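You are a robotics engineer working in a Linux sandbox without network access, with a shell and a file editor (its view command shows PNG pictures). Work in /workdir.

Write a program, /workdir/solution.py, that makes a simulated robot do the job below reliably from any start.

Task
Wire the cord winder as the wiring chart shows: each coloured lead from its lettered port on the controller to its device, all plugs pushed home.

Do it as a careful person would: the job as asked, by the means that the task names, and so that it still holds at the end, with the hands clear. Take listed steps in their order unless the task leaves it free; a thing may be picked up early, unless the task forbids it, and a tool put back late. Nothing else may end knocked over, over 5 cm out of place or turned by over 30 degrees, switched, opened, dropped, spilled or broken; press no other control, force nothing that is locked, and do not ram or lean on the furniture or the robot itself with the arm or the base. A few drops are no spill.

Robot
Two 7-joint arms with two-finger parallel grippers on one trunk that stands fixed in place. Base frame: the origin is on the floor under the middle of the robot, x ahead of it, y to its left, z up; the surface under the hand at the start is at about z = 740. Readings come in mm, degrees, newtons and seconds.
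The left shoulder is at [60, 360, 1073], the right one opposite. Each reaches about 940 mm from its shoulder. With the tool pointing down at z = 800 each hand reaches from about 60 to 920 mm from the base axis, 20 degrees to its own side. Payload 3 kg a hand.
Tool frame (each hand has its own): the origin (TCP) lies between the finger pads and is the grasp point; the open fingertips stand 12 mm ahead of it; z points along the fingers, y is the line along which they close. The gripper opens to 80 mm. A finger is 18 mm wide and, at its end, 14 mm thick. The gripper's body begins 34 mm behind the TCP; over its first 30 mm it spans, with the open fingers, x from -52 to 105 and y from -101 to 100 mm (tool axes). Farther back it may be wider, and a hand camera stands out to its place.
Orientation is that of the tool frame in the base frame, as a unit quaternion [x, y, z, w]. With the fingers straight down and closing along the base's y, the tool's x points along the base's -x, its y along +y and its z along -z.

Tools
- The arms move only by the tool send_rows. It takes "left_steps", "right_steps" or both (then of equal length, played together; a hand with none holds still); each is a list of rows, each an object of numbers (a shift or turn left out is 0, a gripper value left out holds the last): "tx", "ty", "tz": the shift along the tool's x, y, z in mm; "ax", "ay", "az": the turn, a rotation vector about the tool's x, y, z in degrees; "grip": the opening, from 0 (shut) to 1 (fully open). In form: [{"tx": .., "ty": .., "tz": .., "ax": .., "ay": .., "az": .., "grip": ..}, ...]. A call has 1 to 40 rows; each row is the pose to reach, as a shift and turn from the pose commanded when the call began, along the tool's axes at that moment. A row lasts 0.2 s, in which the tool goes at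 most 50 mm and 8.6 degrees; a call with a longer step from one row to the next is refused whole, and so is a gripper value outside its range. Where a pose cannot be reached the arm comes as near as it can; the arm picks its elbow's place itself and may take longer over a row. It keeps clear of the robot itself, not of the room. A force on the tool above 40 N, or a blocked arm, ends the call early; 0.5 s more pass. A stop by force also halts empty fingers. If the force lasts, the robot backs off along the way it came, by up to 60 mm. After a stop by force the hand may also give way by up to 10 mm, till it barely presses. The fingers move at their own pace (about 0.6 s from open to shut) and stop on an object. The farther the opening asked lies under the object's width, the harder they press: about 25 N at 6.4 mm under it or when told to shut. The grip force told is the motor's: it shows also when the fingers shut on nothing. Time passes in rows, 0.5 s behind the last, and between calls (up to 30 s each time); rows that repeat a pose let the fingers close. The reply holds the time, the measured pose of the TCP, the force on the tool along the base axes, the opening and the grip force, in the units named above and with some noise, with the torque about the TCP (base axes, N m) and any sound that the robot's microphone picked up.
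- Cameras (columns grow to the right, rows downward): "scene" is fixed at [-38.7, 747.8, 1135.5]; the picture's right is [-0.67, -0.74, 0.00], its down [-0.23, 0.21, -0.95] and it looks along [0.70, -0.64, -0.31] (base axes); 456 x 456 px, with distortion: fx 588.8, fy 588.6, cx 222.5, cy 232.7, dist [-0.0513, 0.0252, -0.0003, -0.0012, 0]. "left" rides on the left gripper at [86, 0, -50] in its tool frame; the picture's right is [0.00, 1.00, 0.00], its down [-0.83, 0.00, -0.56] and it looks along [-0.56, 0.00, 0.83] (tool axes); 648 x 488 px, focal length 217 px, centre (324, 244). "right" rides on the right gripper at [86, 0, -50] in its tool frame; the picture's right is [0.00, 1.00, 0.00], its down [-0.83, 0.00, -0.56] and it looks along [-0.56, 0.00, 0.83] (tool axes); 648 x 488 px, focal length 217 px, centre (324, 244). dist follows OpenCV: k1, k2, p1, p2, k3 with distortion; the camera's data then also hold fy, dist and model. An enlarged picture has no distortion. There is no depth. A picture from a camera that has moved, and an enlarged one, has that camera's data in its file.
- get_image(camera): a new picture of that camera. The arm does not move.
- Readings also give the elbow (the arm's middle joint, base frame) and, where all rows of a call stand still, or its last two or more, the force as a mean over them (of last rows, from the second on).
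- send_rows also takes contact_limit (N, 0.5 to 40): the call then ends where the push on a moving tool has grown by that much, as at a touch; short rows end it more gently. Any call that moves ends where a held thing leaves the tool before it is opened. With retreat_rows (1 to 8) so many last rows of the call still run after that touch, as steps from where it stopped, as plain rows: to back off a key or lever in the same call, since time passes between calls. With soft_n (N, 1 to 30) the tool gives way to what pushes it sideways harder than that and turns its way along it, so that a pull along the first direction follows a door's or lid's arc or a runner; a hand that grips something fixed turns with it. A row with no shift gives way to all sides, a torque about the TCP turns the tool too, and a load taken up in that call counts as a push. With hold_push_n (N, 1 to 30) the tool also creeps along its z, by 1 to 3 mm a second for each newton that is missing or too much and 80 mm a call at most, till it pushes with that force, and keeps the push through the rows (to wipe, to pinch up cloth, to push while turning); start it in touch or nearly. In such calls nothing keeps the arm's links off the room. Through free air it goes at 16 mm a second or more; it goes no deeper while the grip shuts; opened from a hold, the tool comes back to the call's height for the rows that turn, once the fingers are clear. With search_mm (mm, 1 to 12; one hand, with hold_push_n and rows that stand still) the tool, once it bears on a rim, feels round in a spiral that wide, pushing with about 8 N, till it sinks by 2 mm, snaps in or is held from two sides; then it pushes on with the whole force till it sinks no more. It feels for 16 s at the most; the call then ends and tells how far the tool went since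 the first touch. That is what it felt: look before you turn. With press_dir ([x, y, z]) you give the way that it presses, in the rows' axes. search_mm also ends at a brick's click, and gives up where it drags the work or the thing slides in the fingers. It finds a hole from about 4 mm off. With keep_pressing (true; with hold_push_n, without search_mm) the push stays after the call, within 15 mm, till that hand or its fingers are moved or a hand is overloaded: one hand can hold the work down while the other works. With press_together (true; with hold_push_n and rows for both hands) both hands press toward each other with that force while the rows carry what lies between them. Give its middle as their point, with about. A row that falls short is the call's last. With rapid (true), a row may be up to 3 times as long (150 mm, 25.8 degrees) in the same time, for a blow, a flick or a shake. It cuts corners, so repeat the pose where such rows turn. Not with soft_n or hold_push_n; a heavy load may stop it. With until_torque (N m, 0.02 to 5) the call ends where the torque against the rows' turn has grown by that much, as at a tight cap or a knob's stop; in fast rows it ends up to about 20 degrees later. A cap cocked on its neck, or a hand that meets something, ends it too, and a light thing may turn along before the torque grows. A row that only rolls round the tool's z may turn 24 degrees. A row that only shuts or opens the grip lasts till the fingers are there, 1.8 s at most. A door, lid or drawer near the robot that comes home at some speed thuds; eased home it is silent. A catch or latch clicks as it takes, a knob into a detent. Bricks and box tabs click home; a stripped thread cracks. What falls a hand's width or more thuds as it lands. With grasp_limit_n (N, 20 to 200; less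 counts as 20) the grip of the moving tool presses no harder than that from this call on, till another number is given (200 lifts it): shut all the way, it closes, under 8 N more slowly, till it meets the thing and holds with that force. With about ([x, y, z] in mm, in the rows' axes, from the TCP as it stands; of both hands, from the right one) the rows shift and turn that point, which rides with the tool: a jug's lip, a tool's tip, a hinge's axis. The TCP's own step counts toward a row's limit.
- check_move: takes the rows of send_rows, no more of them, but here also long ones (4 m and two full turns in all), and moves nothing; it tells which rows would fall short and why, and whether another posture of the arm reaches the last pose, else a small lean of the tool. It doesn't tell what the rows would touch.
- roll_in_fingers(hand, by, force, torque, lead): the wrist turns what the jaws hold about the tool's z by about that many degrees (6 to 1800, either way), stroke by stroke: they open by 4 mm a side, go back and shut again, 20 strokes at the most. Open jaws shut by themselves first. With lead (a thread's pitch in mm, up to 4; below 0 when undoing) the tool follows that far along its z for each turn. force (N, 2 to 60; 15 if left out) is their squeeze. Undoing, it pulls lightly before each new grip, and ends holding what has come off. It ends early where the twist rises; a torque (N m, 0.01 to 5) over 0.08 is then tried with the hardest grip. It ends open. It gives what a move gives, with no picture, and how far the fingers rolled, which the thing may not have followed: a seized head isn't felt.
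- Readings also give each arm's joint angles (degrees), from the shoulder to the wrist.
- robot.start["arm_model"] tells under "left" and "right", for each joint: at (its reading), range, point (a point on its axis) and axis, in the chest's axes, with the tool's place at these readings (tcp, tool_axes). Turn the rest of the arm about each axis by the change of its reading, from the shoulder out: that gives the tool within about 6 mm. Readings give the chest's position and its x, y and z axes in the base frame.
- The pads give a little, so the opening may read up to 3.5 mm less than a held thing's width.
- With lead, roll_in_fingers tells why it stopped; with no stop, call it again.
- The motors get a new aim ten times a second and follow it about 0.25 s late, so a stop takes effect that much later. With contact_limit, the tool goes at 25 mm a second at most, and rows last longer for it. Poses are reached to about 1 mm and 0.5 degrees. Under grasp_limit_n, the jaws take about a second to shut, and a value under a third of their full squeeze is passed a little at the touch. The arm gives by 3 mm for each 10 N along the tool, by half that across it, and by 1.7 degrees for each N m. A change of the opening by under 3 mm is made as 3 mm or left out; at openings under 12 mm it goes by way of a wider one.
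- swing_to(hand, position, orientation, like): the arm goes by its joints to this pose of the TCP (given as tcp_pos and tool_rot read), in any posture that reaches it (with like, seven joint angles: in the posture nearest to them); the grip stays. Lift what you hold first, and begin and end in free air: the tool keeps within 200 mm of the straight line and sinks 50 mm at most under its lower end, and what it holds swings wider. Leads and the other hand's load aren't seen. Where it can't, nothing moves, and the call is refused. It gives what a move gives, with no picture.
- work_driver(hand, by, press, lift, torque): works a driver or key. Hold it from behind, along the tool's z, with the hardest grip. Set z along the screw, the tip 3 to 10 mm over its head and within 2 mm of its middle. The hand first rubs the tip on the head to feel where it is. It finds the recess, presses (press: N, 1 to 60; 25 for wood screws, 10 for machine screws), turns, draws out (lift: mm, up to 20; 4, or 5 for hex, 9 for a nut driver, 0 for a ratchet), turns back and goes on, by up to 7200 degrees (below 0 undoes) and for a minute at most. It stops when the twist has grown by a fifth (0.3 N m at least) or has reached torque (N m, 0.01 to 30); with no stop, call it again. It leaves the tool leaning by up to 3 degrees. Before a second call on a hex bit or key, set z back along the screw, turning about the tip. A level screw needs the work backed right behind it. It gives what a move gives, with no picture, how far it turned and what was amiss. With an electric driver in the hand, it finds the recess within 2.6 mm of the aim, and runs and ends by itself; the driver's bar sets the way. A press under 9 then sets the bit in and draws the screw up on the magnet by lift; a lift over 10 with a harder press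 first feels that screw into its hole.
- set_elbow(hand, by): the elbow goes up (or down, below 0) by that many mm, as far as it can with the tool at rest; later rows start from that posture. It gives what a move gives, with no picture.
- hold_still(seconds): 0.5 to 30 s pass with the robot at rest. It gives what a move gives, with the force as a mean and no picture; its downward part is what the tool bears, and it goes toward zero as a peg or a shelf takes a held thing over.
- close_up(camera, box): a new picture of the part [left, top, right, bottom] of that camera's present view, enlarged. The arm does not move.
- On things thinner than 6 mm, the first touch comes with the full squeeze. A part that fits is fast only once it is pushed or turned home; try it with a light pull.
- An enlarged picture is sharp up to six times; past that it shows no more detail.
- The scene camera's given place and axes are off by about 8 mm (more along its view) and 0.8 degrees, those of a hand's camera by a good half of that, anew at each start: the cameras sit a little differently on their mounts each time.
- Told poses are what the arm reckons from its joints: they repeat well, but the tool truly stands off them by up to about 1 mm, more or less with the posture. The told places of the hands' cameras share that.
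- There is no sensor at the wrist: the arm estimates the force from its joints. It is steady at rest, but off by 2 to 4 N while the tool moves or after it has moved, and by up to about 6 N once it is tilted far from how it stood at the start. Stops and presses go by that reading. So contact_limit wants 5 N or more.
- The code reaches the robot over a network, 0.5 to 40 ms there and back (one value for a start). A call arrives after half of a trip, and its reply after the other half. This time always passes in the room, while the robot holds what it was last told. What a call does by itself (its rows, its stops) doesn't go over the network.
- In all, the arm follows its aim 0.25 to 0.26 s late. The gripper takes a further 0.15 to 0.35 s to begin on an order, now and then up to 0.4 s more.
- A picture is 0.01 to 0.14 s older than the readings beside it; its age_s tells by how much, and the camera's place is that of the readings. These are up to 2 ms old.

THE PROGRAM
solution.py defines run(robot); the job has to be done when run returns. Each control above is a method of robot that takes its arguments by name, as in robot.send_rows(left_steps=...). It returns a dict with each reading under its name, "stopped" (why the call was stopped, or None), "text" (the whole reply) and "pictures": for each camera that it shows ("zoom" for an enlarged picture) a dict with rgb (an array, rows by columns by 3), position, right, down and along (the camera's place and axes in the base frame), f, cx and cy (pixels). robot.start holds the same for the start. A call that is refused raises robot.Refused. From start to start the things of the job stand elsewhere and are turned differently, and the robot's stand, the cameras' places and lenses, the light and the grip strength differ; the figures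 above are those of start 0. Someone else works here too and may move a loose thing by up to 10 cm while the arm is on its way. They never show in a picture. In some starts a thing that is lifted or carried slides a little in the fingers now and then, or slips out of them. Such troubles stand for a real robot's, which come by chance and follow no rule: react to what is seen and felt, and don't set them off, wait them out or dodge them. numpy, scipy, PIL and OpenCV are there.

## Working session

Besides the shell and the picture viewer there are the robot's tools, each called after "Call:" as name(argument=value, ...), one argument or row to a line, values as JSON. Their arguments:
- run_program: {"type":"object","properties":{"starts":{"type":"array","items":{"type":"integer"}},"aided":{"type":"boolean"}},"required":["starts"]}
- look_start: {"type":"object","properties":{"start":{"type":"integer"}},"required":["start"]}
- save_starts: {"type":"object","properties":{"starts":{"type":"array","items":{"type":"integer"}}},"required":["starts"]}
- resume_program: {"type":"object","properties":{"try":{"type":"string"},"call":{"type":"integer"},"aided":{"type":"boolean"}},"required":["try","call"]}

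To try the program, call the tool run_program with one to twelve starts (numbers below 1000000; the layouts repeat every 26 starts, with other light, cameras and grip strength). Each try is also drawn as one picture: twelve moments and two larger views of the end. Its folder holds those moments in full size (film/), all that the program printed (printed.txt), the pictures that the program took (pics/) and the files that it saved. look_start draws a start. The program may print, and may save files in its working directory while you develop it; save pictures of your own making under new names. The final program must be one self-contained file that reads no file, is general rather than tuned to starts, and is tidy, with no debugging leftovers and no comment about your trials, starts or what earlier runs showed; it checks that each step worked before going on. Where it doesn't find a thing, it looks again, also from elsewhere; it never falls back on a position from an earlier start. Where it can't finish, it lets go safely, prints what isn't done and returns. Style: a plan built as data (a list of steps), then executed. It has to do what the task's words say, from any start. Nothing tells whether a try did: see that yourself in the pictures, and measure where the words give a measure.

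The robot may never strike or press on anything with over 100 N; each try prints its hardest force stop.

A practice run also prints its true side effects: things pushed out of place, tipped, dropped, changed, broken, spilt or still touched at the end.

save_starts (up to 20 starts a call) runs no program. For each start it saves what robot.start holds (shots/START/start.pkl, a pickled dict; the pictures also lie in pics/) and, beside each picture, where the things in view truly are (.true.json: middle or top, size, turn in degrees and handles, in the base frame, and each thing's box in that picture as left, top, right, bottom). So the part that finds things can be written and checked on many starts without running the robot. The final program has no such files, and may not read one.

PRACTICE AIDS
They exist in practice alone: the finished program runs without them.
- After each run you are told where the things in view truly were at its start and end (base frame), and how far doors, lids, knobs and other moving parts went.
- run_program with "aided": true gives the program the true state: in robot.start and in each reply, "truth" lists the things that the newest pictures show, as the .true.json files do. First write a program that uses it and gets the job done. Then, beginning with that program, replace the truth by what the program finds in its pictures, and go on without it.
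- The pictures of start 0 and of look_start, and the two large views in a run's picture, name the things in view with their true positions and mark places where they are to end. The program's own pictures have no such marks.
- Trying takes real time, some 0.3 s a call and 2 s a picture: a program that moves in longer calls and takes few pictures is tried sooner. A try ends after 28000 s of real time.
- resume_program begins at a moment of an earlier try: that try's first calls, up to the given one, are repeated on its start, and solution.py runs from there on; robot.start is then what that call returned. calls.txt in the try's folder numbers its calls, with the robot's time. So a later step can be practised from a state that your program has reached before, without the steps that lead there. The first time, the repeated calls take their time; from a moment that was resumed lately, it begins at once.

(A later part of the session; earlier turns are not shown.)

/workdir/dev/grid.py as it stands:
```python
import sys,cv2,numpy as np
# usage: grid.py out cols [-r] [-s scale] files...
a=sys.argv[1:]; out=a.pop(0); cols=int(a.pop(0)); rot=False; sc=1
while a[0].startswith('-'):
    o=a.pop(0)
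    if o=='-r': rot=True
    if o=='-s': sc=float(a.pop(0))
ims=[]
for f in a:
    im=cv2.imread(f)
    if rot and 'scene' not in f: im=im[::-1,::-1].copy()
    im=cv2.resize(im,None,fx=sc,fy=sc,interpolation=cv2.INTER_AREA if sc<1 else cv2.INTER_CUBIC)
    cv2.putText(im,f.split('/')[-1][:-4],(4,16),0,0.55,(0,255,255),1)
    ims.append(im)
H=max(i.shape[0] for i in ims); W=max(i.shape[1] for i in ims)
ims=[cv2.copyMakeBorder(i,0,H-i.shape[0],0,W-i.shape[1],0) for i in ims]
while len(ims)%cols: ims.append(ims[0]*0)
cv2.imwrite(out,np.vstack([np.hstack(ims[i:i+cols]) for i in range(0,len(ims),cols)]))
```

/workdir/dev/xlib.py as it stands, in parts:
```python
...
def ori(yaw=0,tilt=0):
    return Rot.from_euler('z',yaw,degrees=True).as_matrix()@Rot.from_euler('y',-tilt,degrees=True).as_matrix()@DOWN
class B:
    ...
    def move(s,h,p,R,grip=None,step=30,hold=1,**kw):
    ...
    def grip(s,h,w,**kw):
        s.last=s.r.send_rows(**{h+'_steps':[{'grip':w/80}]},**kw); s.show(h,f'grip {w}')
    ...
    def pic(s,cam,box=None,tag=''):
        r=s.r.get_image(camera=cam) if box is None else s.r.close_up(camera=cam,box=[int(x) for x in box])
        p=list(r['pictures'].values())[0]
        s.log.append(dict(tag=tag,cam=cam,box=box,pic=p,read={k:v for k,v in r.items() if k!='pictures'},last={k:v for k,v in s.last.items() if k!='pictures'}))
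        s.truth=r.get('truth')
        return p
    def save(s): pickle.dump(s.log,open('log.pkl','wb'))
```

Call:
run_program(
  starts=[0],
  aided=true,
)

```text
start 0: the program ran to its end; ended at 30 s after 31 calls; force stops 0; side effects: white lead a is still touched; picture: runs/006_start0/film.png
truly, at the start (base frame, mm): red lead middle [635.0, 146.0, 743.0]; red plug middle [626.0, 424.0, 747.0], turned 2.0 degrees; red plug middle [673.0, -124.0, 748.0], turned -144.0 degrees; blue lead middle [548.0, 95.0, 743.0]; blue plug middle [550.0, 382.0, 747.0], turned 1.0 degrees; blue plug middle [544.0, -194.0, 747.0], turned 1.0 degrees; yellow lead middle [618.0, 48.0, 744.0]; yellow plug middle [586.0, 323.0, 747.0], turned -174.0 degrees; yellow plug middle [654.0, -227.0, 747.0], turned 9.0 degrees; white lead middle [491.0, 153.0, 743.0]; white plug middle [492.0, 441.0, 747.0], turned 1.0 degrees; white plug middle [489.0, -135.0, 747.0], turned 175.0 degrees
truly, at the end (base frame, mm): red lead middle [629.0, 142.0, 743.0]; red plug middle [628.0, 419.0, 748.0], turned 180.0 degrees; red plug middle [671.0, -122.0, 747.0], turned 35.0 degrees; blue lead middle [548.0, 95.0, 743.0]; blue plug middle [550.0, 382.0, 747.0], turned 1.0 degrees; blue plug middle [544.0, -194.0, 747.0], turned 1.0 degrees; yellow lead middle [604.0, 14.0, 744.0]; yellow plug middle [591.0, 289.0, 748.0], turned -172.0 degrees; yellow plug middle [584.0, -258.0, 747.0], turned 7.0 degrees; white lead middle [491.0, 129.0, 754.0]; white plug middle [595.0, 263.0, 801.0], turned -81.0 degrees; white plug middle [486.0, -131.0, 748.0], turned -179.0 degrees; wiring chart middle [889.0, 154.0, 873.0], turned -94.0 degrees
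 [ 0.5 -0.3 -0.6] [-0.33 -0.23 -0.14] (0.9s) left t 5.9 pos [492.8, 425.7, 769.4] F [0.1, -1.0, 2.3] w 31.9 g 0.1 stop None {}
move [492.3 426.  755.9] err [0.4 0.3 0.4] [0.25 0.08 0.28] (0.9s) left t 7.2 pos [492.7, 426.3, 756.3] F [-0.5, -0.8, 1.4] w 31.9 g 0.1 stop None {}
grip 0 left t 8.4 pos [492.7, 426.3, 756.2] F [-0.5, -0.8, 1.4] w 14.0 g 25.0 stop None {}
move [492.3 426.  810. ] err [-0.6 -0.1  0.1] [-0.08 -0.02  0.  ] (2.4s) left t 9.5 pos [491.7, 425.9, 810.1] F [0.3, -1.1, -1.6] w 14.0 g 25.4 stop None {}
move [580 263 810] err [ 0.2 -0.1  0.3] [ 0.03 -0.02 -0.11] (9.5s) left t 13.1 pos [580.2, 262.9, 810.3] F [-0.1, -0.6, 0.2] w 14.0 g 25.0 stop None {}
still left t 14.1 pos [580.1, 262.9, 810.1] F [-0.1, -0.5, 0.1] w 14.0 g 25.3 stop None {}
[{'name': 'white plug', 'centre': [596.0, 263.0, 801.0], 'size': [15.0, 15.0, 70.0], 'yaw': -81.0, 'tilt': 91, 'foot_top_z': [792.0, 810.0]}, {'name': 'white plug', 'centre': [486.0, -131.0, 748.0], 'size': [15.0, 15.0, 70.0], 'yaw': -179.0, 'tilt': 90, 'foot_top_z': [738.0, 757.0]}]
move [ 631.   -228.27  821.53] err [-0.3  -0.73  0.07] [-0.14 -0.12 -0.02] (4.0s) right t 16.9 pos [630.7, -229.0, 821.6] F [-0.8, 1.5, -0.6] w 42.0 g 0.1 stop None {}
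move [ 641.   -228.27  773.53] err [-0.4   0.57  0.37] [0.16 0.24 0.08] (2.8s) right t 18.0 pos [640.6, -227.7, 773.9] F [-0.3, 0.1, -1.6] w 42.0 g 0.0 stop None {}
move [ 646.   -228.27  761.53] err [ 0.6   0.47 -0.13] [-0.14 -0.12 -0.02] (3.9s) right t 19.5 pos [646.6, -227.8, 761.4] F [-1.4, 1.4, -1.1] w 42.0 g 0.0 stop None {}
still right t 20.5 pos [646.6, -227.9, 761.5] F [-1.5, 1.3, -1.1] w 42.0 g 0.1 stop None {}
grip 0 right t 21.8 pos [646.5, -227.8, 761.7] F [-1.3, 2.0, 1.6] w 29.1 g 18.7 stop None {}
move [ 631.   -228.27  801.53] err [ 0.    0.17 -0.13] [0.17 0.13 0.08] (7.6s) right t 23.6 pos [631.0, -228.1, 801.4] F [-0.3, 0.2, -2.5] w 29.1 g 18.8 stop None {}
move [ 576.   -258.27  801.53] err [0.5  0.07 0.27] [0.17 0.13 0.08] (10.2s) right t 25.7 pos [576.5, -258.2, 801.8] F [-0.7, 2.2, -2.2] w 29.1 g 18.4 stop None {}
move [ 576.   -258.27  762.53] err [ 0.1  -1.03 -0.33] [-0.13 -0.26 -0.01] (5.2s) right t 27.4 pos [576.1, -259.3, 762.2] F [-1.1, 2.1, -1.3] w 29.1 g 18.1 stop None {}
grip 42 right t 28.6 pos [576.1, -259.3, 762.1] F [-1.1, 2.1, -1.3] w 42.0 g 0.2 stop None {}
move [ 576.   -258.27  841.53] err [-0.7   1.07 -0.23] [-0.13 -0.26 -0.01] (2.7s) right t 29.9 pos [575.3, -257.2, 841.3] F [-0.3, 2.9, -2.2] w 42.0 g 0.1 stop None {}
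```

```bash
cd /workdir; R=runs/006_start0;  python3 dev/grid.py dev/g.png 4 -r -s 0.75 $(ls $R/pics/*.png | tail -n +4)
```

```text
(no output)
```

View /workdir/dev/g.png

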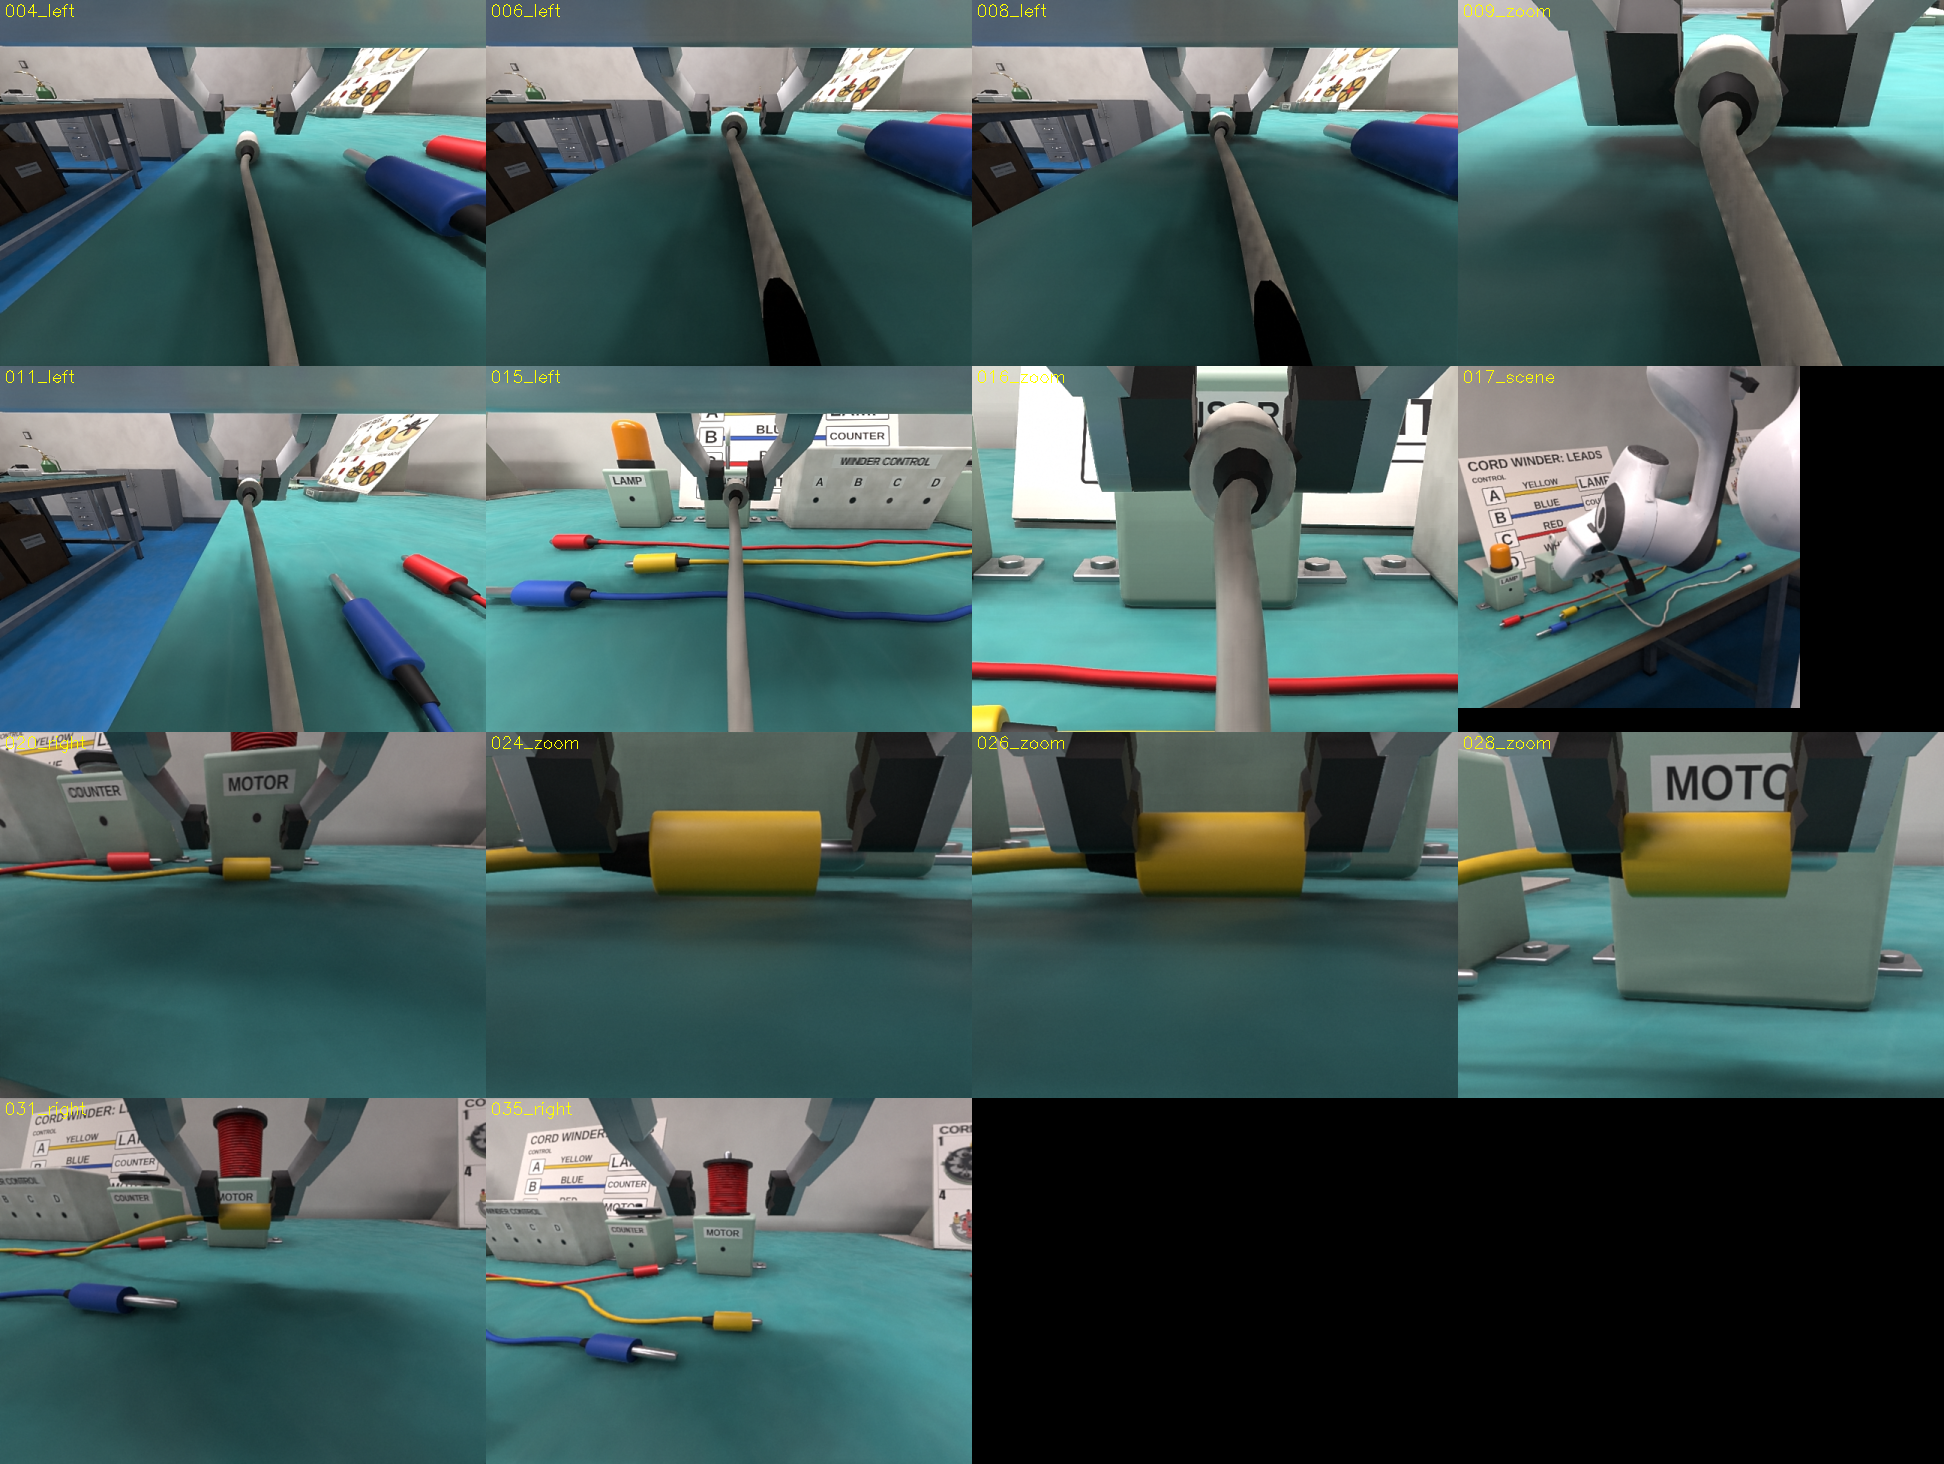

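```bash
cd /workdir; cat > dev/e4.py <<'E'
def run(robot):
    b=B(robot); b.show=lambda *a:None
    for h,s in (('left',1),('right',-1)):
        b.move(h,[440,s*300,930],ori(0,0),hold=2); b.pic(h,tag='open')
        b.grip(h,40); b.pic(h,[234,270,414,405],tag='f40')
        b.grip(h,0); b.pic(h,[264,285,384,375],tag='f0')
        b.grip(h,80)
    for h,s in (('left',1),('right',-1)):
        b.move(h,[540,s*60,890],ori(0,25),hold=2); b.pic(h,tag='row0')
        b.move(h,[540,s*250,890],ori(0,25),hold=2); b.pic(h,tag='row1')
        b.move(h,[580,s*260,940],ori(0,0),hold=2); b.pic(h,tag='top')
    b.save()
E
cat dev/xlib.py dev/e4.py > solution.py
```

```text
(no output)
```

Call:
run_program(
  starts=[0,1,2,3,4,5,6,7,8,9,10,11],
  aided=true,
)

```text
start 0: the program ran to its end; ended at 27 s after 26 calls; force stops 0; side effects: none; picture: runs/007_start0/film.png
truly, at the start (base frame, mm): red lead middle [635.0, 146.0, 743.0]; red plug middle [626.0, 424.0, 747.0], turned 2.0 degrees; red plug middle [673.0, -124.0, 748.0], turned -144.0 degrees; blue lead middle [548.0, 95.0, 743.0]; blue plug middle [550.0, 382.0, 747.0], turned 1.0 degrees; blue plug middle [544.0, -194.0, 747.0], turned 1.0 degrees; yellow lead middle [618.0, 48.0, 744.0]; yellow plug middle [586.0, 323.0, 747.0], turned -174.0 degrees; yellow plug middle [654.0, -227.0, 747.0], turned 9.0 degrees; white lead middle [491.0, 153.0, 743.0]; white plug middle [492.0, 441.0, 747.0], turned 1.0 degrees; white plug middle [489.0, -135.0, 747.0], turned 175.0 degrees
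truly, at the end (base frame, mm): red lead middle [635.0, 146.0, 743.0]; red plug middle [626.0, 424.0, 747.0], turned 2.0 degrees; red plug middle [673.0, -124.0, 748.0], turned -144.0 degrees; blue lead middle [548.0, 95.0, 743.0]; blue plug middle [550.0, 382.0, 747.0], turned 1.0 degrees; blue plug middle [544.0, -194.0, 747.0], turned 1.0 degrees; yellow lead middle [618.0, 48.0, 744.0]; yellow plug middle [586.0, 323.0, 747.0], turned -174.0 degrees; yellow plug middle [654.0, -227.0, 747.0], turned 9.0 degrees; white lead middle [491.0, 153.0, 743.0]; white plug middle [492.0, 441.0, 747.0], turned 1.0 degrees; white plug middle [489.0, -135.0, 747.0], turned 175.0 degrees; red bobbin middle [577.0, -529.0, 766.0], turned -90.0 degrees; red bobbin middle [657.0, -529.0, 766.0], turned -90.0 degrees; wiring chart middle [889.0, 154.0, 873.0], turned -94.0 degrees; gold bobbin middle [577.0, -597.0, 766.0], turned -90.0 degrees

start 1: the program ran to its end; ended at 27 s after 26 calls; force stops 0; side effects: none; picture: runs/007_start1/film.png
truly, at the start (base frame, mm): red lead middle [735.0, -126.0, 744.0]; red plug middle [769.0, 147.0, 747.0], turned -176.0 degrees; red plug middle [697.0, -401.0, 747.0], turned -7.0 degrees; blue lead middle [750.0, 7.0, 743.0]; blue plug middle [751.0, 293.0, 747.0], turned 0.0 degrees; blue plug middle [746.0, -279.0, 747.0], turned 2.0 degrees; yellow lead middle [695.0, -42.0, 743.0]; yellow plug middle [709.0, 236.0, 747.0], turned 3.0 degrees; yellow plug middle [681.0, -319.0, 747.0], turned -1.0 degrees; white lead middle [613.0, -68.0, 743.0]; white plug middle [631.0, 219.0, 747.0], turned -3.0 degrees; white plug middle [594.0, -356.0, 747.0], turned 171.0 degrees
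truly, at the end (base frame, mm): red lead middle [735.0, -126.0, 744.0]; red plug middle [769.0, 147.0, 747.0], turned -176.0 degrees; red plug middle [697.0, -401.0, 747.0], turned -7.0 degrees; blue lead middle [750.0, 7.0, 743.0]; blue plug middle [751.0, 293.0, 747.0], turned 0.0 degrees; blue plug middle [746.0, -279.0, 747.0], turned 2.0 degrees; yellow lead middle [695.0, -42.0, 743.0]; yellow plug middle [709.0, 236.0, 747.0], turned 3.0 degrees; yellow plug middle [681.0, -319.0, 747.0], turned -1.0 degrees; white lead middle [613.0, -68.0, 743.0]; white plug middle [631.0, 219.0, 747.0], turned -3.0 degrees; white plug middle [594.0, -356.0, 747.0], turned 171.0 degrees; new cork brake disc middle [667.0, 630.0, 745.0], turned -90.0 degrees

start 2: the program ran to its end; ended at 26 s after 26 calls; force stops 0; side effects: none; picture: runs/007_start2/film.png
truly, at the start (base frame, mm): red lead middle [630.0, -143.0, 743.0]; red plug middle [623.0, 134.0, 747.0], turned -6.0 degrees; red plug middle [644.0, -420.0, 747.0], turned -178.0 degrees; blue lead middle [549.0, -129.0, 743.0]; blue plug middle [558.0, 159.0, 747.0], turned 0.0 degrees; blue plug middle [539.0, -417.0, 747.0], turned 0.0 degrees; yellow lead middle [644.0, 76.0, 744.0]; yellow plug middle [685.0, 351.0, 747.0], turned 171.0 degrees; yellow plug middle [599.0, -198.0, 747.0], turned -10.0 degrees; white lead middle [501.0, 60.0, 743.0]; white plug middle [491.0, 348.0, 747.0], turned 3.0 degrees; white plug middle [510.0, -228.0, 747.0], turned 177.0 degrees; wiring chart middle [892.0, -28.0, 873.0], turned -90.0 degrees
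truly, at the end (base frame, mm): red lead middle [630.0, -143.0, 743.0]; red plug middle [623.0, 134.0, 747.0], turned -6.0 degrees; red plug middle [644.0, -420.0, 747.0], turned -178.0 degrees; blue lead middle [549.0, -129.0, 743.0]; blue plug middle [558.0, 159.0, 747.0], turned 0.0 degrees; blue plug middle [539.0, -417.0, 747.0], turned 0.0 degrees; yellow lead middle [644.0, 76.0, 744.0]; yellow plug middle [685.0, 351.0, 747.0], turned 171.0 degrees; yellow plug middle [599.0, -198.0, 747.0], turned -10.0 degrees; white lead middle [501.0, 60.0, 743.0]; white plug middle [491.0, 348.0, 747.0], turned 3.0 degrees; white plug middle [510.0, -228.0, 747.0], turned 177.0 degrees; wiring chart middle [892.0, -28.0, 873.0], turned -90.0 degrees; new cork brake disc middle [567.0, 630.0, 745.0], turned -90.0 degrees

start 3: the program ran to its end; ended at 28 s after 26 calls; force stops 0; side effects: none; picture: runs/007_start3/film.png
truly, at the start (base frame, mm): red lead middle [620.0, -177.0, 743.0]; red plug middle [641.0, 100.0, 747.0], turned -4.0 degrees; red plug middle [599.0, -454.0, 747.0], turned 175.0 degrees; blue lead middle [529.0, -118.0, 744.0]; blue plug middle [522.0, 167.0, 747.0], turned -1.0 degrees; blue plug middle [536.0, -404.0, 747.0], turned -179.0 degrees; yellow lead middle [579.0, -58.0, 743.0]; yellow plug middle [572.0, 220.0, 747.0], turned 10.0 degrees; yellow plug middle [588.0, -336.0, 747.0], turned 3.0 degrees; white lead middle [518.0, 41.0, 744.0]; white plug middle [552.0, 325.0, 747.0], turned -6.0 degrees; white plug middle [493.0, -241.0, 747.0], turned -169.0 degrees; wiring chart middle [921.0, -32.0, 873.0], turned -81.0 degrees
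truly, at the end (base frame, mm): red lead middle [620.0, -177.0, 743.0]; red plug middle [641.0, 100.0, 747.0], turned -4.0 degrees; red plug middle [599.0, -454.0, 747.0], turned 175.0 degrees; blue lead middle [529.0, -118.0, 744.0]; blue plug middle [522.0, 167.0, 747.0], turned -1.0 degrees; blue plug middle [536.0, -404.0, 747.0], turned -179.0 degrees; yellow lead middle [579.0, -58.0, 743.0]; yellow plug middle [572.0, 220.0, 747.0], turned 10.0 degrees; yellow plug middle [588.0, -336.0, 747.0], turned 3.0 degrees; white lead middle [518.0, 41.0, 744.0]; white plug middle [552.0, 325.0, 747.0], turned -6.0 degrees; white plug middle [493.0, -241.0, 747.0], turned -169.0 degrees; new cork brake disc middle [567.0, 630.0, 745.0], turned -90.0 degrees; wiring chart middle [921.0, -32.0, 873.0], turned -81.0 degrees

start 4: the program ran to its end; ended at 27 s after 26 calls; force stops 0; side effects: none; picture: runs/007_start4/film.png
truly, at the start (base frame, mm): red lead middle [727.0, -113.0, 743.0]; red plug middle [706.0, 164.0, 747.0], turned 5.0 degrees; red plug middle [748.0, -390.0, 747.0], turned -176.0 degrees; blue lead middle [654.0, -128.0, 744.0]; blue plug middle [667.0, 158.0, 747.0], turned -3.0 degrees; blue plug middle [638.0, -416.0, 747.0], turned 177.0 degrees; yellow lead middle [672.0, -42.0, 743.0]; yellow plug middle [676.0, 235.0, 747.0], turned 179.0 degrees; yellow plug middle [662.0, -319.0, 747.0], turned -1.0 degrees; white lead middle [590.0, -28.0, 743.0]; white plug middle [581.0, 260.0, 747.0], turned 3.0 degrees; white plug middle [599.0, -316.0, 747.0], turned 177.0 degrees
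truly, at the end (base frame, mm): red lead middle [727.0, -113.0, 743.0]; red plug middle [706.0, 164.0, 747.0], turned 5.0 degrees; red plug middle [748.0, -390.0, 747.0], turned -176.0 degrees; blue lead middle [654.0, -128.0, 744.0]; blue plug middle [667.0, 158.0, 747.0], turned -3.0 degrees; blue plug middle [638.0, -416.0, 747.0], turned 177.0 degrees; yellow lead middle [672.0, -42.0, 743.0]; yellow plug middle [676.0, 235.0, 747.0], turned 179.0 degrees; yellow plug middle [662.0, -319.0, 747.0], turned -1.0 degrees; white lead middle [590.0, -28.0, 743.0]; white plug middle [581.0, 260.0, 747.0], turned 3.0 degrees; white plug middle [599.0, -316.0, 747.0], turned 177.0 degrees; new cork brake disc middle [667.0, 630.0, 745.0], turned -90.0 degrees

start 5: the program ran to its end; ended at 27 s after 26 calls; force stops 0; side effects: none; picture: runs/007_start5/film.png
truly, at the start (base frame, mm): red lead middle [727.0, -51.0, 743.0]; red plug middle [751.0, 226.0, 747.0], turned -5.0 degrees; red plug middle [701.0, -327.0, 747.0], turned 174.0 degrees; blue lead middle [604.0, -31.0, 743.0]; blue plug middle [631.0, 255.0, 747.0], turned -3.0 degrees; blue plug middle [575.0, -318.0, 747.0], turned -3.0 degrees; yellow lead middle [720.0, 122.0, 743.0]; yellow plug middle [744.0, 399.0, 747.0], turned 3.0 degrees; yellow plug middle [698.0, -155.0, 747.0], turned -3.0 degrees; white lead middle [582.0, 127.0, 743.0]; white plug middle [584.0, 415.0, 747.0], turned 1.0 degrees; white plug middle [580.0, -161.0, 747.0], turned 174.0 degrees
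truly, at the end (base frame, mm): red lead middle [727.0, -51.0, 743.0]; red plug middle [751.0, 226.0, 747.0], turned -5.0 degrees; red plug middle [701.0, -327.0, 747.0], turned 174.0 degrees; blue lead middle [604.0, -31.0, 743.0]; blue plug middle [631.0, 255.0, 747.0], turned -3.0 degrees; blue plug middle [575.0, -318.0, 747.0], turned -3.0 degrees; yellow lead middle [720.0, 122.0, 743.0]; yellow plug middle [744.0, 399.0, 747.0], turned 3.0 degrees; yellow plug middle [698.0, -155.0, 747.0], turned -3.0 degrees; white lead middle [582.0, 127.0, 743.0]; white plug middle [584.0, 415.0, 747.0], turned 1.0 degrees; white plug middle [580.0, -161.0, 747.0], turned 174.0 degrees; red bobbin middle [677.0, -579.0, 766.0], turned -90.0 degrees; red bobbin middle [757.0, -579.0, 766.0], turned -90.0 degrees; gold bobbin middle [677.0, -647.0, 766.0], turned -90.0 degrees

start 6: the program ran to its end; ended at 28 s after 26 calls; force stops 0; side effects: none; picture: runs/007_start6/film.png
truly, at the start (base frame, mm): red lead middle [747.0, -91.0, 743.0]; red plug middle [752.0, 187.0, 747.0], turned -1.0 degrees; red plug middle [741.0, -369.0, 747.0], turned 178.0 degrees; blue lead middle [621.0, -70.0, 743.0]; blue plug middle [578.0, 214.0, 747.0], turned 10.0 degrees; blue plug middle [662.0, -355.0, 747.0], turned 11.0 degrees; yellow lead middle [734.0, 126.0, 743.0]; yellow plug middle [781.0, 400.0, 747.0], turned -2.0 degrees; yellow plug middle [688.0, -148.0, 747.0], turned -8.0 degrees; white lead middle [620.0, 75.0, 744.0]; white plug middle [627.0, 362.0, 747.0], turned 0.0 degrees; white plug middle [615.0, -211.0, 747.0], turned -172.0 degrees
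truly, at the end (base frame, mm): red lead middle [747.0, -91.0, 743.0]; red plug middle [752.0, 187.0, 747.0], turned -1.0 degrees; red plug middle [741.0, -369.0, 747.0], turned 178.0 degrees; blue lead middle [621.0, -70.0, 743.0]; blue plug middle [578.0, 214.0, 747.0], turned 10.0 degrees; blue plug middle [662.0, -355.0, 747.0], turned 11.0 degrees; yellow lead middle [734.0, 126.0, 743.0]; yellow plug middle [781.0, 400.0, 747.0], turned -2.0 degrees; yellow plug middle [688.0, -148.0, 747.0], turned -8.0 degrees; white lead middle [620.0, 75.0, 744.0]; white plug middle [627.0, 362.0, 747.0], turned 0.0 degrees; white plug middle [615.0, -211.0, 747.0], turned -172.0 degrees; red bobbin middle [677.0, -629.0, 766.0], turned -90.0 degrees; red bobbin middle [757.0, -629.0, 766.0], turned -90.0 degrees

start 7: the program ran to its end; ended at 26 s after 26 calls; force stops 0; side effects: none; picture: runs/007_start7/film.png
truly, at the start (base frame, mm): red lead middle [684.0, 13.0, 745.0]; red plug middle [729.0, 273.0, 747.0], turned -19.0 degrees; red plug middle [681.0, -257.0, 747.0], turned 172.0 degrees; blue lead middle [626.0, 29.0, 743.0]; blue plug middle [631.0, 317.0, 747.0], turned 0.0 degrees; blue plug middle [618.0, -259.0, 747.0], turned 1.0 degrees; yellow lead middle [706.0, 179.0, 743.0]; yellow plug middle [732.0, 453.0, 747.0], turned 174.0 degrees; yellow plug middle [683.0, -95.0, 747.0], turned -5.0 degrees; white lead middle [603.0, 159.0, 743.0]; white plug middle [596.0, 447.0, 747.0], turned 2.0 degrees; white plug middle [565.0, -122.0, 747.0], turned 155.0 degrees
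truly, at the end (base frame, mm): red lead middle [684.0, 13.0, 745.0]; red plug middle [729.0, 273.0, 747.0], turned -19.0 degrees; red plug middle [681.0, -257.0, 747.0], turned 172.0 degrees; blue lead middle [626.0, 29.0, 743.0]; blue plug middle [631.0, 317.0, 747.0], turned 0.0 degrees; blue plug middle [618.0, -259.0, 747.0], turned 1.0 degrees; yellow lead middle [706.0, 179.0, 743.0]; yellow plug middle [732.0, 453.0, 747.0], turned 174.0 degrees; yellow plug middle [683.0, -95.0, 747.0], turned -5.0 degrees; white lead middle [603.0, 159.0, 743.0]; white plug middle [596.0, 447.0, 747.0], turned 2.0 degrees; white plug middle [565.0, -122.0, 747.0], turned 155.0 degrees; red bobbin middle [677.0, -529.0, 766.0], turned -90.0 degrees; red bobbin middle [757.0, -529.0, 766.0], turned -90.0 degrees; gold bobbin middle [677.0, -597.0, 766.0], turned -90.0 degrees; white bobbin middle [757.0, -597.0, 766.0], turned -90.0 degrees

start 8: the program ran to its end; ended at 27 s after 26 calls; force stops 0; side effects: none; picture: runs/007_start8/film.png
truly, at the start (base frame, mm): red lead middle [598.0, -121.0, 743.0]; red plug middle [602.0, 157.0, 747.0], turned 0.0 degrees; red plug middle [594.0, -398.0, 747.0], turned 179.0 degrees; blue lead middle [556.0, -115.0, 743.0]; blue plug middle [566.0, 173.0, 747.0], turned 0.0 degrees; blue plug middle [545.0, -403.0, 747.0], turned 0.0 degrees; yellow lead middle [650.0, -98.0, 743.0]; yellow plug middle [642.0, 180.0, 747.0], turned -179.0 degrees; yellow plug middle [661.0, -375.0, 747.0], turned 3.0 degrees; white lead middle [480.0, -94.0, 743.0]; white plug middle [473.0, 194.0, 747.0], turned 2.0 degrees; white plug middle [486.0, -382.0, 747.0], turned 176.0 degrees
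truly, at the end (base frame, mm): red lead middle [598.0, -121.0, 743.0]; red plug middle [602.0, 157.0, 747.0], turned 0.0 degrees; red plug middle [594.0, -398.0, 747.0], turned 179.0 degrees; blue lead middle [556.0, -115.0, 743.0]; blue plug middle [566.0, 173.0, 747.0], turned 0.0 degrees; blue plug middle [545.0, -403.0, 747.0], turned 0.0 degrees; yellow lead middle [650.0, -98.0, 743.0]; yellow plug middle [642.0, 180.0, 747.0], turned -179.0 degrees; yellow plug middle [661.0, -375.0, 747.0], turned 3.0 degrees; white lead middle [480.0, -94.0, 743.0]; white plug middle [473.0, 194.0, 747.0], turned 2.0 degrees; white plug middle [486.0, -382.0, 747.0], turned 176.0 degrees; new cork brake disc middle [567.0, 630.0, 745.0], turned -90.0 degrees; wiring chart middle [969.0, -93.0, 873.0], turned -102.0 degrees

start 9: the program ran to its end; ended at 27 s after 26 calls; force stops 0; side effects: none; picture: runs/007_start9/film.png
truly, at the start (base frame, mm): red lead middle [633.0, -77.0, 744.0]; red plug middle [658.0, 199.0, 747.0], turned -4.0 degrees; red plug middle [593.0, -353.0, 747.0], turned 171.0 degrees; blue lead middle [628.0, -132.0, 743.0]; blue plug middle [605.0, 153.0, 747.0], turned -1.0 degrees; blue plug middle [657.0, -418.0, 747.0], turned 10.0 degrees; yellow lead middle [573.0, 22.0, 744.0]; yellow plug middle [586.0, 293.0, 747.0], turned 1.0 degrees; yellow plug middle [457.0, -203.0, 749.0], turned 146.0 degrees; white lead middle [521.0, 73.0, 743.0]; white plug middle [547.0, 360.0, 747.0], turned -5.0 degrees; white plug middle [492.0, -213.0, 747.0], turned 174.0 degrees
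truly, at the end (base frame, mm): red lead middle [633.0, -77.0, 744.0]; red plug middle [658.0, 199.0, 747.0], turned -4.0 degrees; red plug middle [593.0, -353.0, 747.0], turned 171.0 degrees; blue lead middle [628.0, -132.0, 743.0]; blue plug middle [605.0, 153.0, 747.0], turned -1.0 degrees; blue plug middle [657.0, -418.0, 747.0], turned 10.0 degrees; yellow lead middle [573.0, 22.0, 744.0]; yellow plug middle [586.0, 293.0, 747.0], turned 1.0 degrees; yellow plug middle [457.0, -203.0, 749.0], turned 146.0 degrees; white lead middle [521.0, 73.0, 743.0]; white plug middle [547.0, 360.0, 747.0], turned -5.0 degrees; white plug middle [492.0, -213.0, 747.0], turned 174.0 degrees; red bobbin middle [577.0, -629.0, 766.0], turned -90.0 degrees; wiring chart middle [940.0, 87.0, 873.0], turned -73.0 degrees; red bobbin middle [657.0, -629.0, 766.0], turned -90.0 degrees

start 10: the program ran to its end; ended at 27 s after 26 calls; force stops 0; side effects: none; picture: runs/007_start10/film.png
truly, at the start (base frame, mm): red lead middle [608.0, -144.0, 743.0]; red plug middle [624.0, 125.0, 747.0], turned -29.0 degrees; red plug middle [596.0, -418.0, 747.0], turned 175.0 degrees; blue lead middle [545.0, -136.0, 743.0]; blue plug middle [566.0, 151.0, 747.0], turned -2.0 degrees; blue plug middle [523.0, -423.0, 747.0], turned -2.0 degrees; yellow lead middle [634.0, 82.0, 744.0]; yellow plug middle [693.0, 352.0, 747.0], turned 167.0 degrees; yellow plug middle [576.0, -187.0, 747.0], turned -5.0 degrees; white lead middle [491.0, -56.0, 743.0]; white plug middle [505.0, 231.0, 747.0], turned -2.0 degrees; white plug middle [476.0, -344.0, 747.0], turned 176.0 degrees
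truly, at the end (base frame, mm): red lead middle [608.0, -144.0, 743.0]; red plug middle [624.0, 125.0, 747.0], turned -29.0 degrees; red plug middle [596.0, -418.0, 747.0], turned 175.0 degrees; blue lead middle [545.0, -136.0, 743.0]; blue plug middle [566.0, 151.0, 747.0], turned -2.0 degrees; blue plug middle [523.0, -423.0, 747.0], turned -2.0 degrees; yellow lead middle [634.0, 82.0, 744.0]; yellow plug middle [693.0, 352.0, 747.0], turned 167.0 degrees; yellow plug middle [576.0, -187.0, 747.0], turned -5.0 degrees; white lead middle [491.0, -56.0, 743.0]; white plug middle [505.0, 231.0, 747.0], turned -2.0 degrees; white plug middle [476.0, -344.0, 747.0], turned 176.0 degrees; new cork brake disc middle [567.0, 630.0, 745.0], turned -90.0 degrees

start 11: the program ran to its end; ended at 27 s after 26 calls; force stops 0; side effects: none; picture: runs/007_start11/film.png
truly, at the start (base frame, mm): red lead middle [746.0, 101.0, 743.0]; red plug middle [759.0, 379.0, 747.0], turned -2.0 degrees; red plug middle [732.0, -176.0, 747.0], turned 177.0 degrees; blue lead middle [688.0, 17.0, 744.0]; blue plug middle [665.0, 300.0, 747.0], turned 176.0 degrees; blue plug middle [720.0, -265.0, 747.0], turned 5.0 degrees; yellow lead middle [705.0, 201.0, 743.0]; yellow plug middle [722.0, 477.0, 747.0], turned -4.0 degrees; yellow plug middle [681.0, -72.0, 747.0], turned -179.0 degrees; white lead middle [656.0, 121.0, 743.0]; white plug middle [632.0, 408.0, 747.0], turned 6.0 degrees; white plug middle [679.0, -166.0, 747.0], turned 101.0 degrees; red bobbin middle [677.0, -529.0, 766.0], turned -90.0 degrees; red bobbin middle [757.0, -529.0, 766.0], turned -90.0 degrees; gold bobbin middle [677.0, -597.0, 766.0], turned -90.0 degrees; white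 bobbin middle [757.0, -597.0, 766.0], turned -90.0 degrees
truly, at the end (base frame, mm): red lead middle [746.0, 101.0, 743.0]; red plug middle [759.0, 379.0, 747.0], turned -2.0 degrees; red plug middle [732.0, -176.0, 747.0], turned 177.0 degrees; blue lead middle [688.0, 17.0, 744.0]; blue plug middle [665.0, 300.0, 747.0], turned 176.0 degrees; blue plug middle [720.0, -265.0, 747.0], turned 5.0 degrees; yellow lead middle [705.0, 201.0, 743.0]; yellow plug middle [722.0, 477.0, 747.0], turned -4.0 degrees; yellow plug middle [681.0, -72.0, 747.0], turned -179.0 degrees; white lead middle [656.0, 121.0, 743.0]; white plug middle [632.0, 408.0, 747.0], turned 6.0 degrees; white plug middle [679.0, -166.0, 747.0], turned 101.0 degrees; red bobbin middle [677.0, -529.0, 766.0], turned -90.0 degrees; red bobbin middle [757.0, -529.0, 766.0], turned -90.0 degrees; gold bobbin middle [677.0, -597.0, 766.0], turned -90.0 degrees; white bobbin middle [757.0, -597.0, 766.0], turned -90.0 degrees
```

```bash
cd /workdir; cat > dev/data.py <<'E'
import pickle,glob,numpy as np,cv2
def survey(i):
    return pickle.load(open(sorted(glob.glob(f'/workdir/runs/007_start{i}/log.pkl'))[0],'rb'))
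def grid(ims,cols,out='/workdir/dev/g.png',sc=1):
    ims=[cv2.resize(np.ascontiguousarray(i),None,fx=sc,fy=sc,interpolation=cv2.INTER_AREA if sc<1 else cv2.INTER_CUBIC) for i in ims]
    H=max(i.shape[0] for i in ims); W=max(i.shape[1] for i in ims)
    ims=[cv2.copyMakeBorder(i,0,H-i.shape[0],0,W-i.shape[1],0) for i in ims]
    while len(ims)%cols: ims.append(ims[0]*0)
    cv2.imwrite(out,np.vstack([np.hstack(ims[i:i+cols]) for i in range(0,len(ims),cols)])[...,::-1])
E
python3 - <<'E'
import sys; sys.path.insert(0,'dev')
from data import *
ims=[]
for i in range(6):
    for e in survey(i):
        if e['tag'] in('f40','f0'): ims.append(e['pic']['rgb'][::-1,::-1])
grid(ims[:16],4,sc=0.7)
E
```

```text
(no output)
```

View /workdir/dev/g.png

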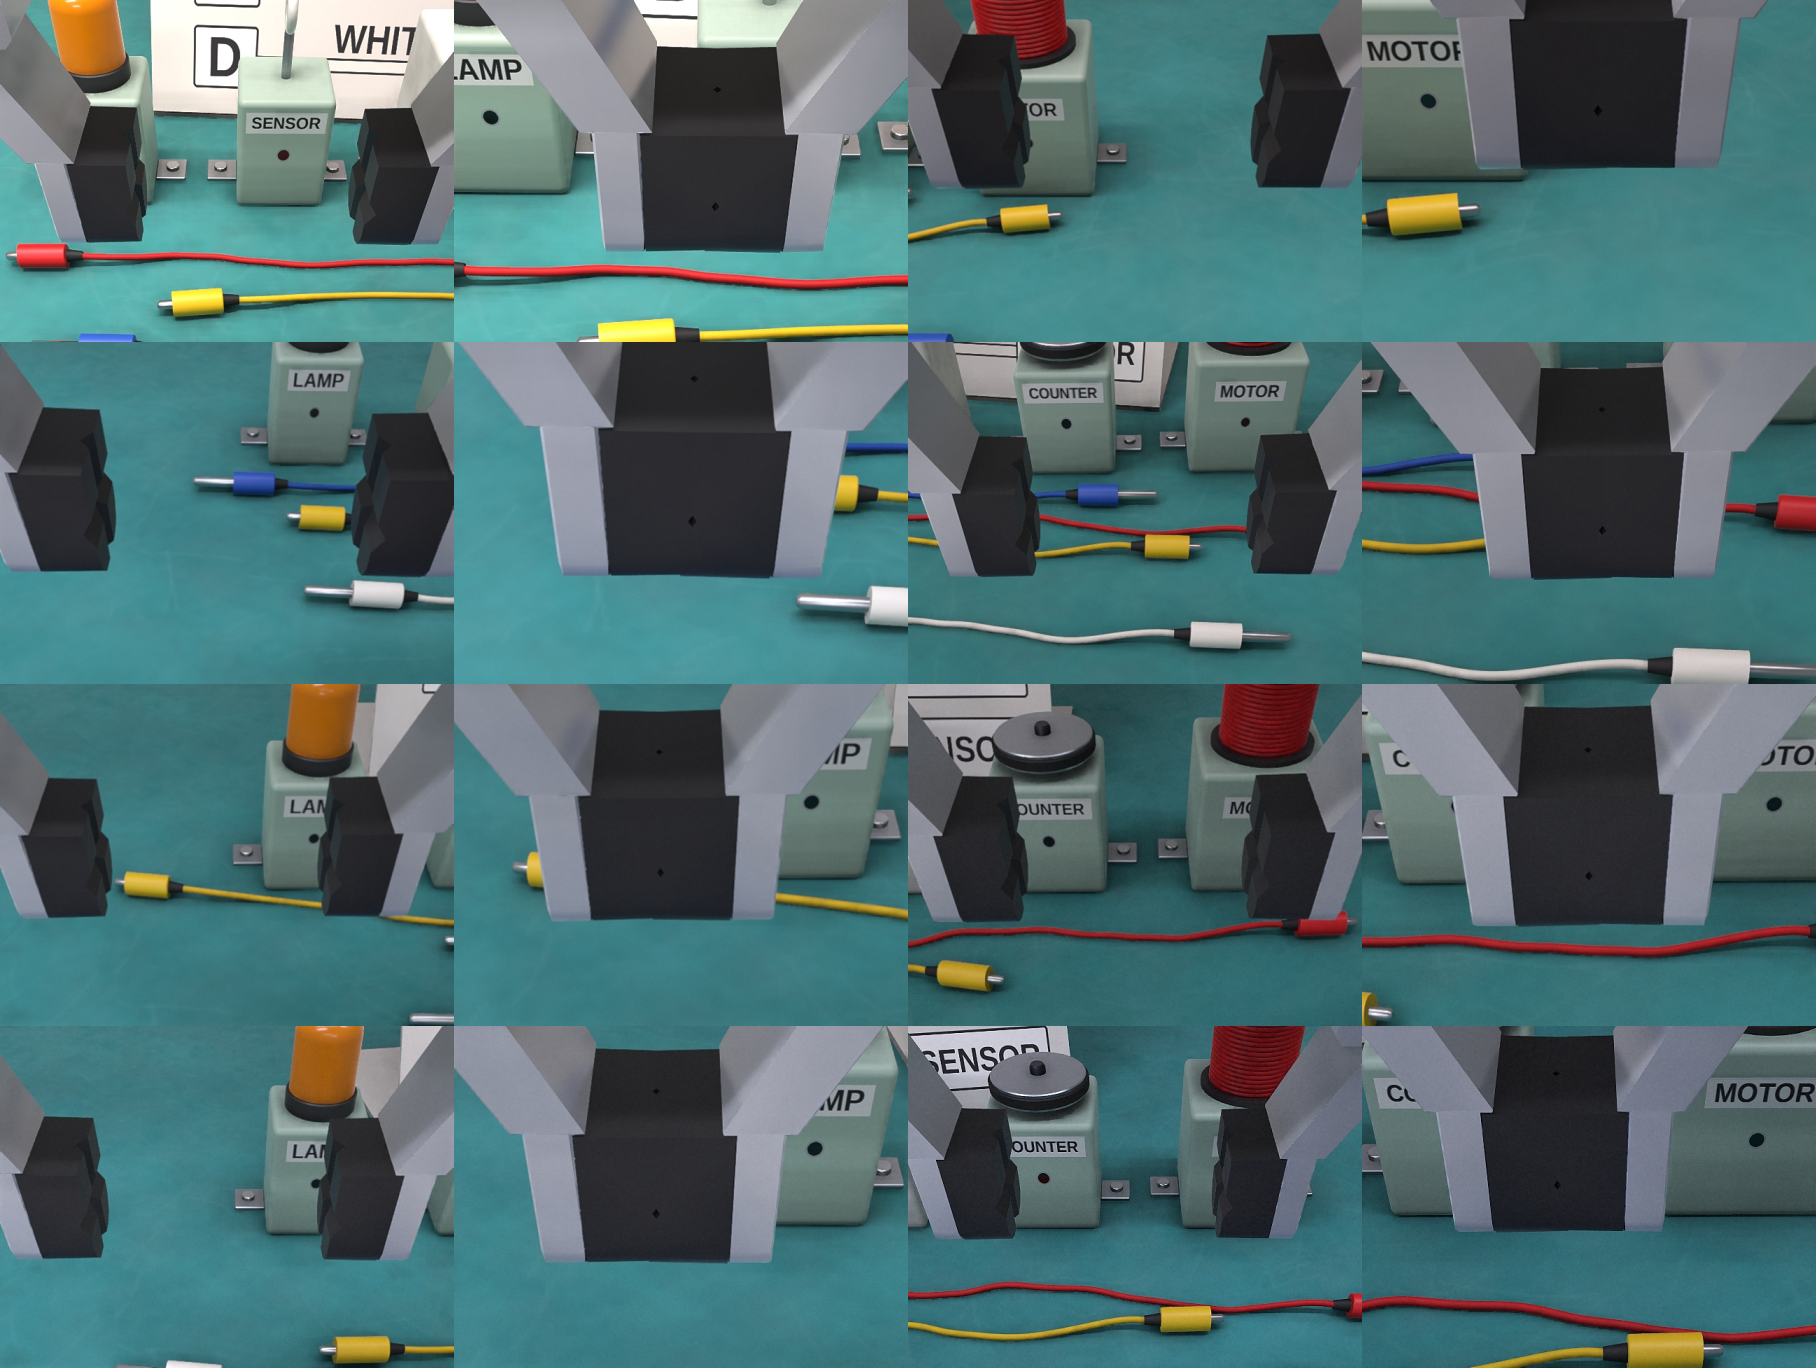

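```bash
cd /workdir; python3 - <<'E'
import sys; sys.path.insert(0,'dev')
from data import *
from scipy.spatial.transform import Rotation as Rot
np.set_printoptions(precision=2,suppress=True,linewidth=200)
for i in range(6):
    S=pickle.load(open(f'shots/{i}/start.pkl','rb'))
    for h in ('left','right'):
        o=[]
        for e in [dict(last=S,pic=S['pictures'][h],cam=h)]+survey(i):
            if e['cam']!=h: continue
            p=np.array(e['last'][h+'_tcp_pos']);R=Rot.from_quat(e['last'][h+'_tool_rot']).as_matrix()
            c=e['pic'];Rc=np.c_[c['right'],c['down'],c['along']]
            M=R.T@Rc
            o.append(np.r_[R.T@(c['position']-p),np.degrees(np.arctan2(-M[0,2],M[2,2])),np.degrees(M[1,2]),np.degrees(M[1,1])])
        o=np.array(o);print(i,h,o.mean(0),o.std(0),o[0])
E
```

```text
0 left [ 87.01  -0.26 -50.47  34.15   0.01  -0.05] [0.11 0.05 0.24 0.04 0.03 0.05] [ 86.9   -0.3  -50.3   34.18   0.01  -0.04]
0 right [ 84.89  -0.38 -49.51  34.18   0.01  -0.08] [0.2  0.11 0.32 0.03 0.01 0.02] [ 84.8   -0.3  -49.7   34.13   0.02  -0.05]
1 left [ 86.1    0.53 -50.22  34.35   0.05  -0.01] [0.15 0.1  0.19 0.03 0.03 0.04] [ 86.4    0.63 -50.13  34.36  -0.01   0.  ]
1 right [ 86.96  -0.66 -50.    34.31   0.07   0.02] [0.23 0.1  0.17 0.04 0.02 0.05] [ 87.1   -0.7  -49.87  34.28   0.09   0.  ]
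2 left [ 86.8   -0.54 -50.31  34.24  -0.06   0.03] [0.14 0.13 0.2  0.02 0.02 0.04] [ 86.7   -0.6  -50.2   34.22  -0.06  -0.01]
2 right [ 84.91   0.33 -49.66  34.25  -0.06   0.  ] [0.34 0.1  0.18 0.05 0.01 0.03] [ 84.7    0.1  -49.6   34.25  -0.06   0.02]
3 left [ 86.88   0.22 -50.33  34.15   0.01  -0.07] [0.15 0.09 0.28 0.03 0.03 0.01] [ 87.1    0.03 -50.03  34.14   0.04  -0.05]
3 right [ 83.37  -0.89 -46.68  34.14   0.01  -0.01] [0.3  0.05 0.23 0.02 0.03 0.05] [ 83.59  -0.8  -46.83  34.15   0.02  -0.1 ]
4 left [ 86.66   0.74 -50.34  34.14  -0.01  -0.01] [0.08 0.14 0.18 0.03 0.03 0.02] [ 86.7    0.8  -50.4   34.15   0.01   0.01]
4 right [ 86.32  -1.39 -49.58  34.18   0.01  -0.01] [0.16 0.12 0.19 0.05 0.02 0.02] [ 86.4   -1.4  -49.7   34.2    0.02  -0.04]
5 left [ 85.83   0.41 -50.28  34.18   0.    -0.05] [0.07 0.06 0.16 0.04 0.01 0.02] [ 85.8    0.4  -50.2   34.15   0.01  -0.05]
5 right [ 87.18  -0.29 -50.25  34.16   0.05  -0.05] [0.12 0.05 0.21 0.03 0.02 0.05] [ 87.1   -0.3  -49.93  34.21   0.06   0.  ]
```

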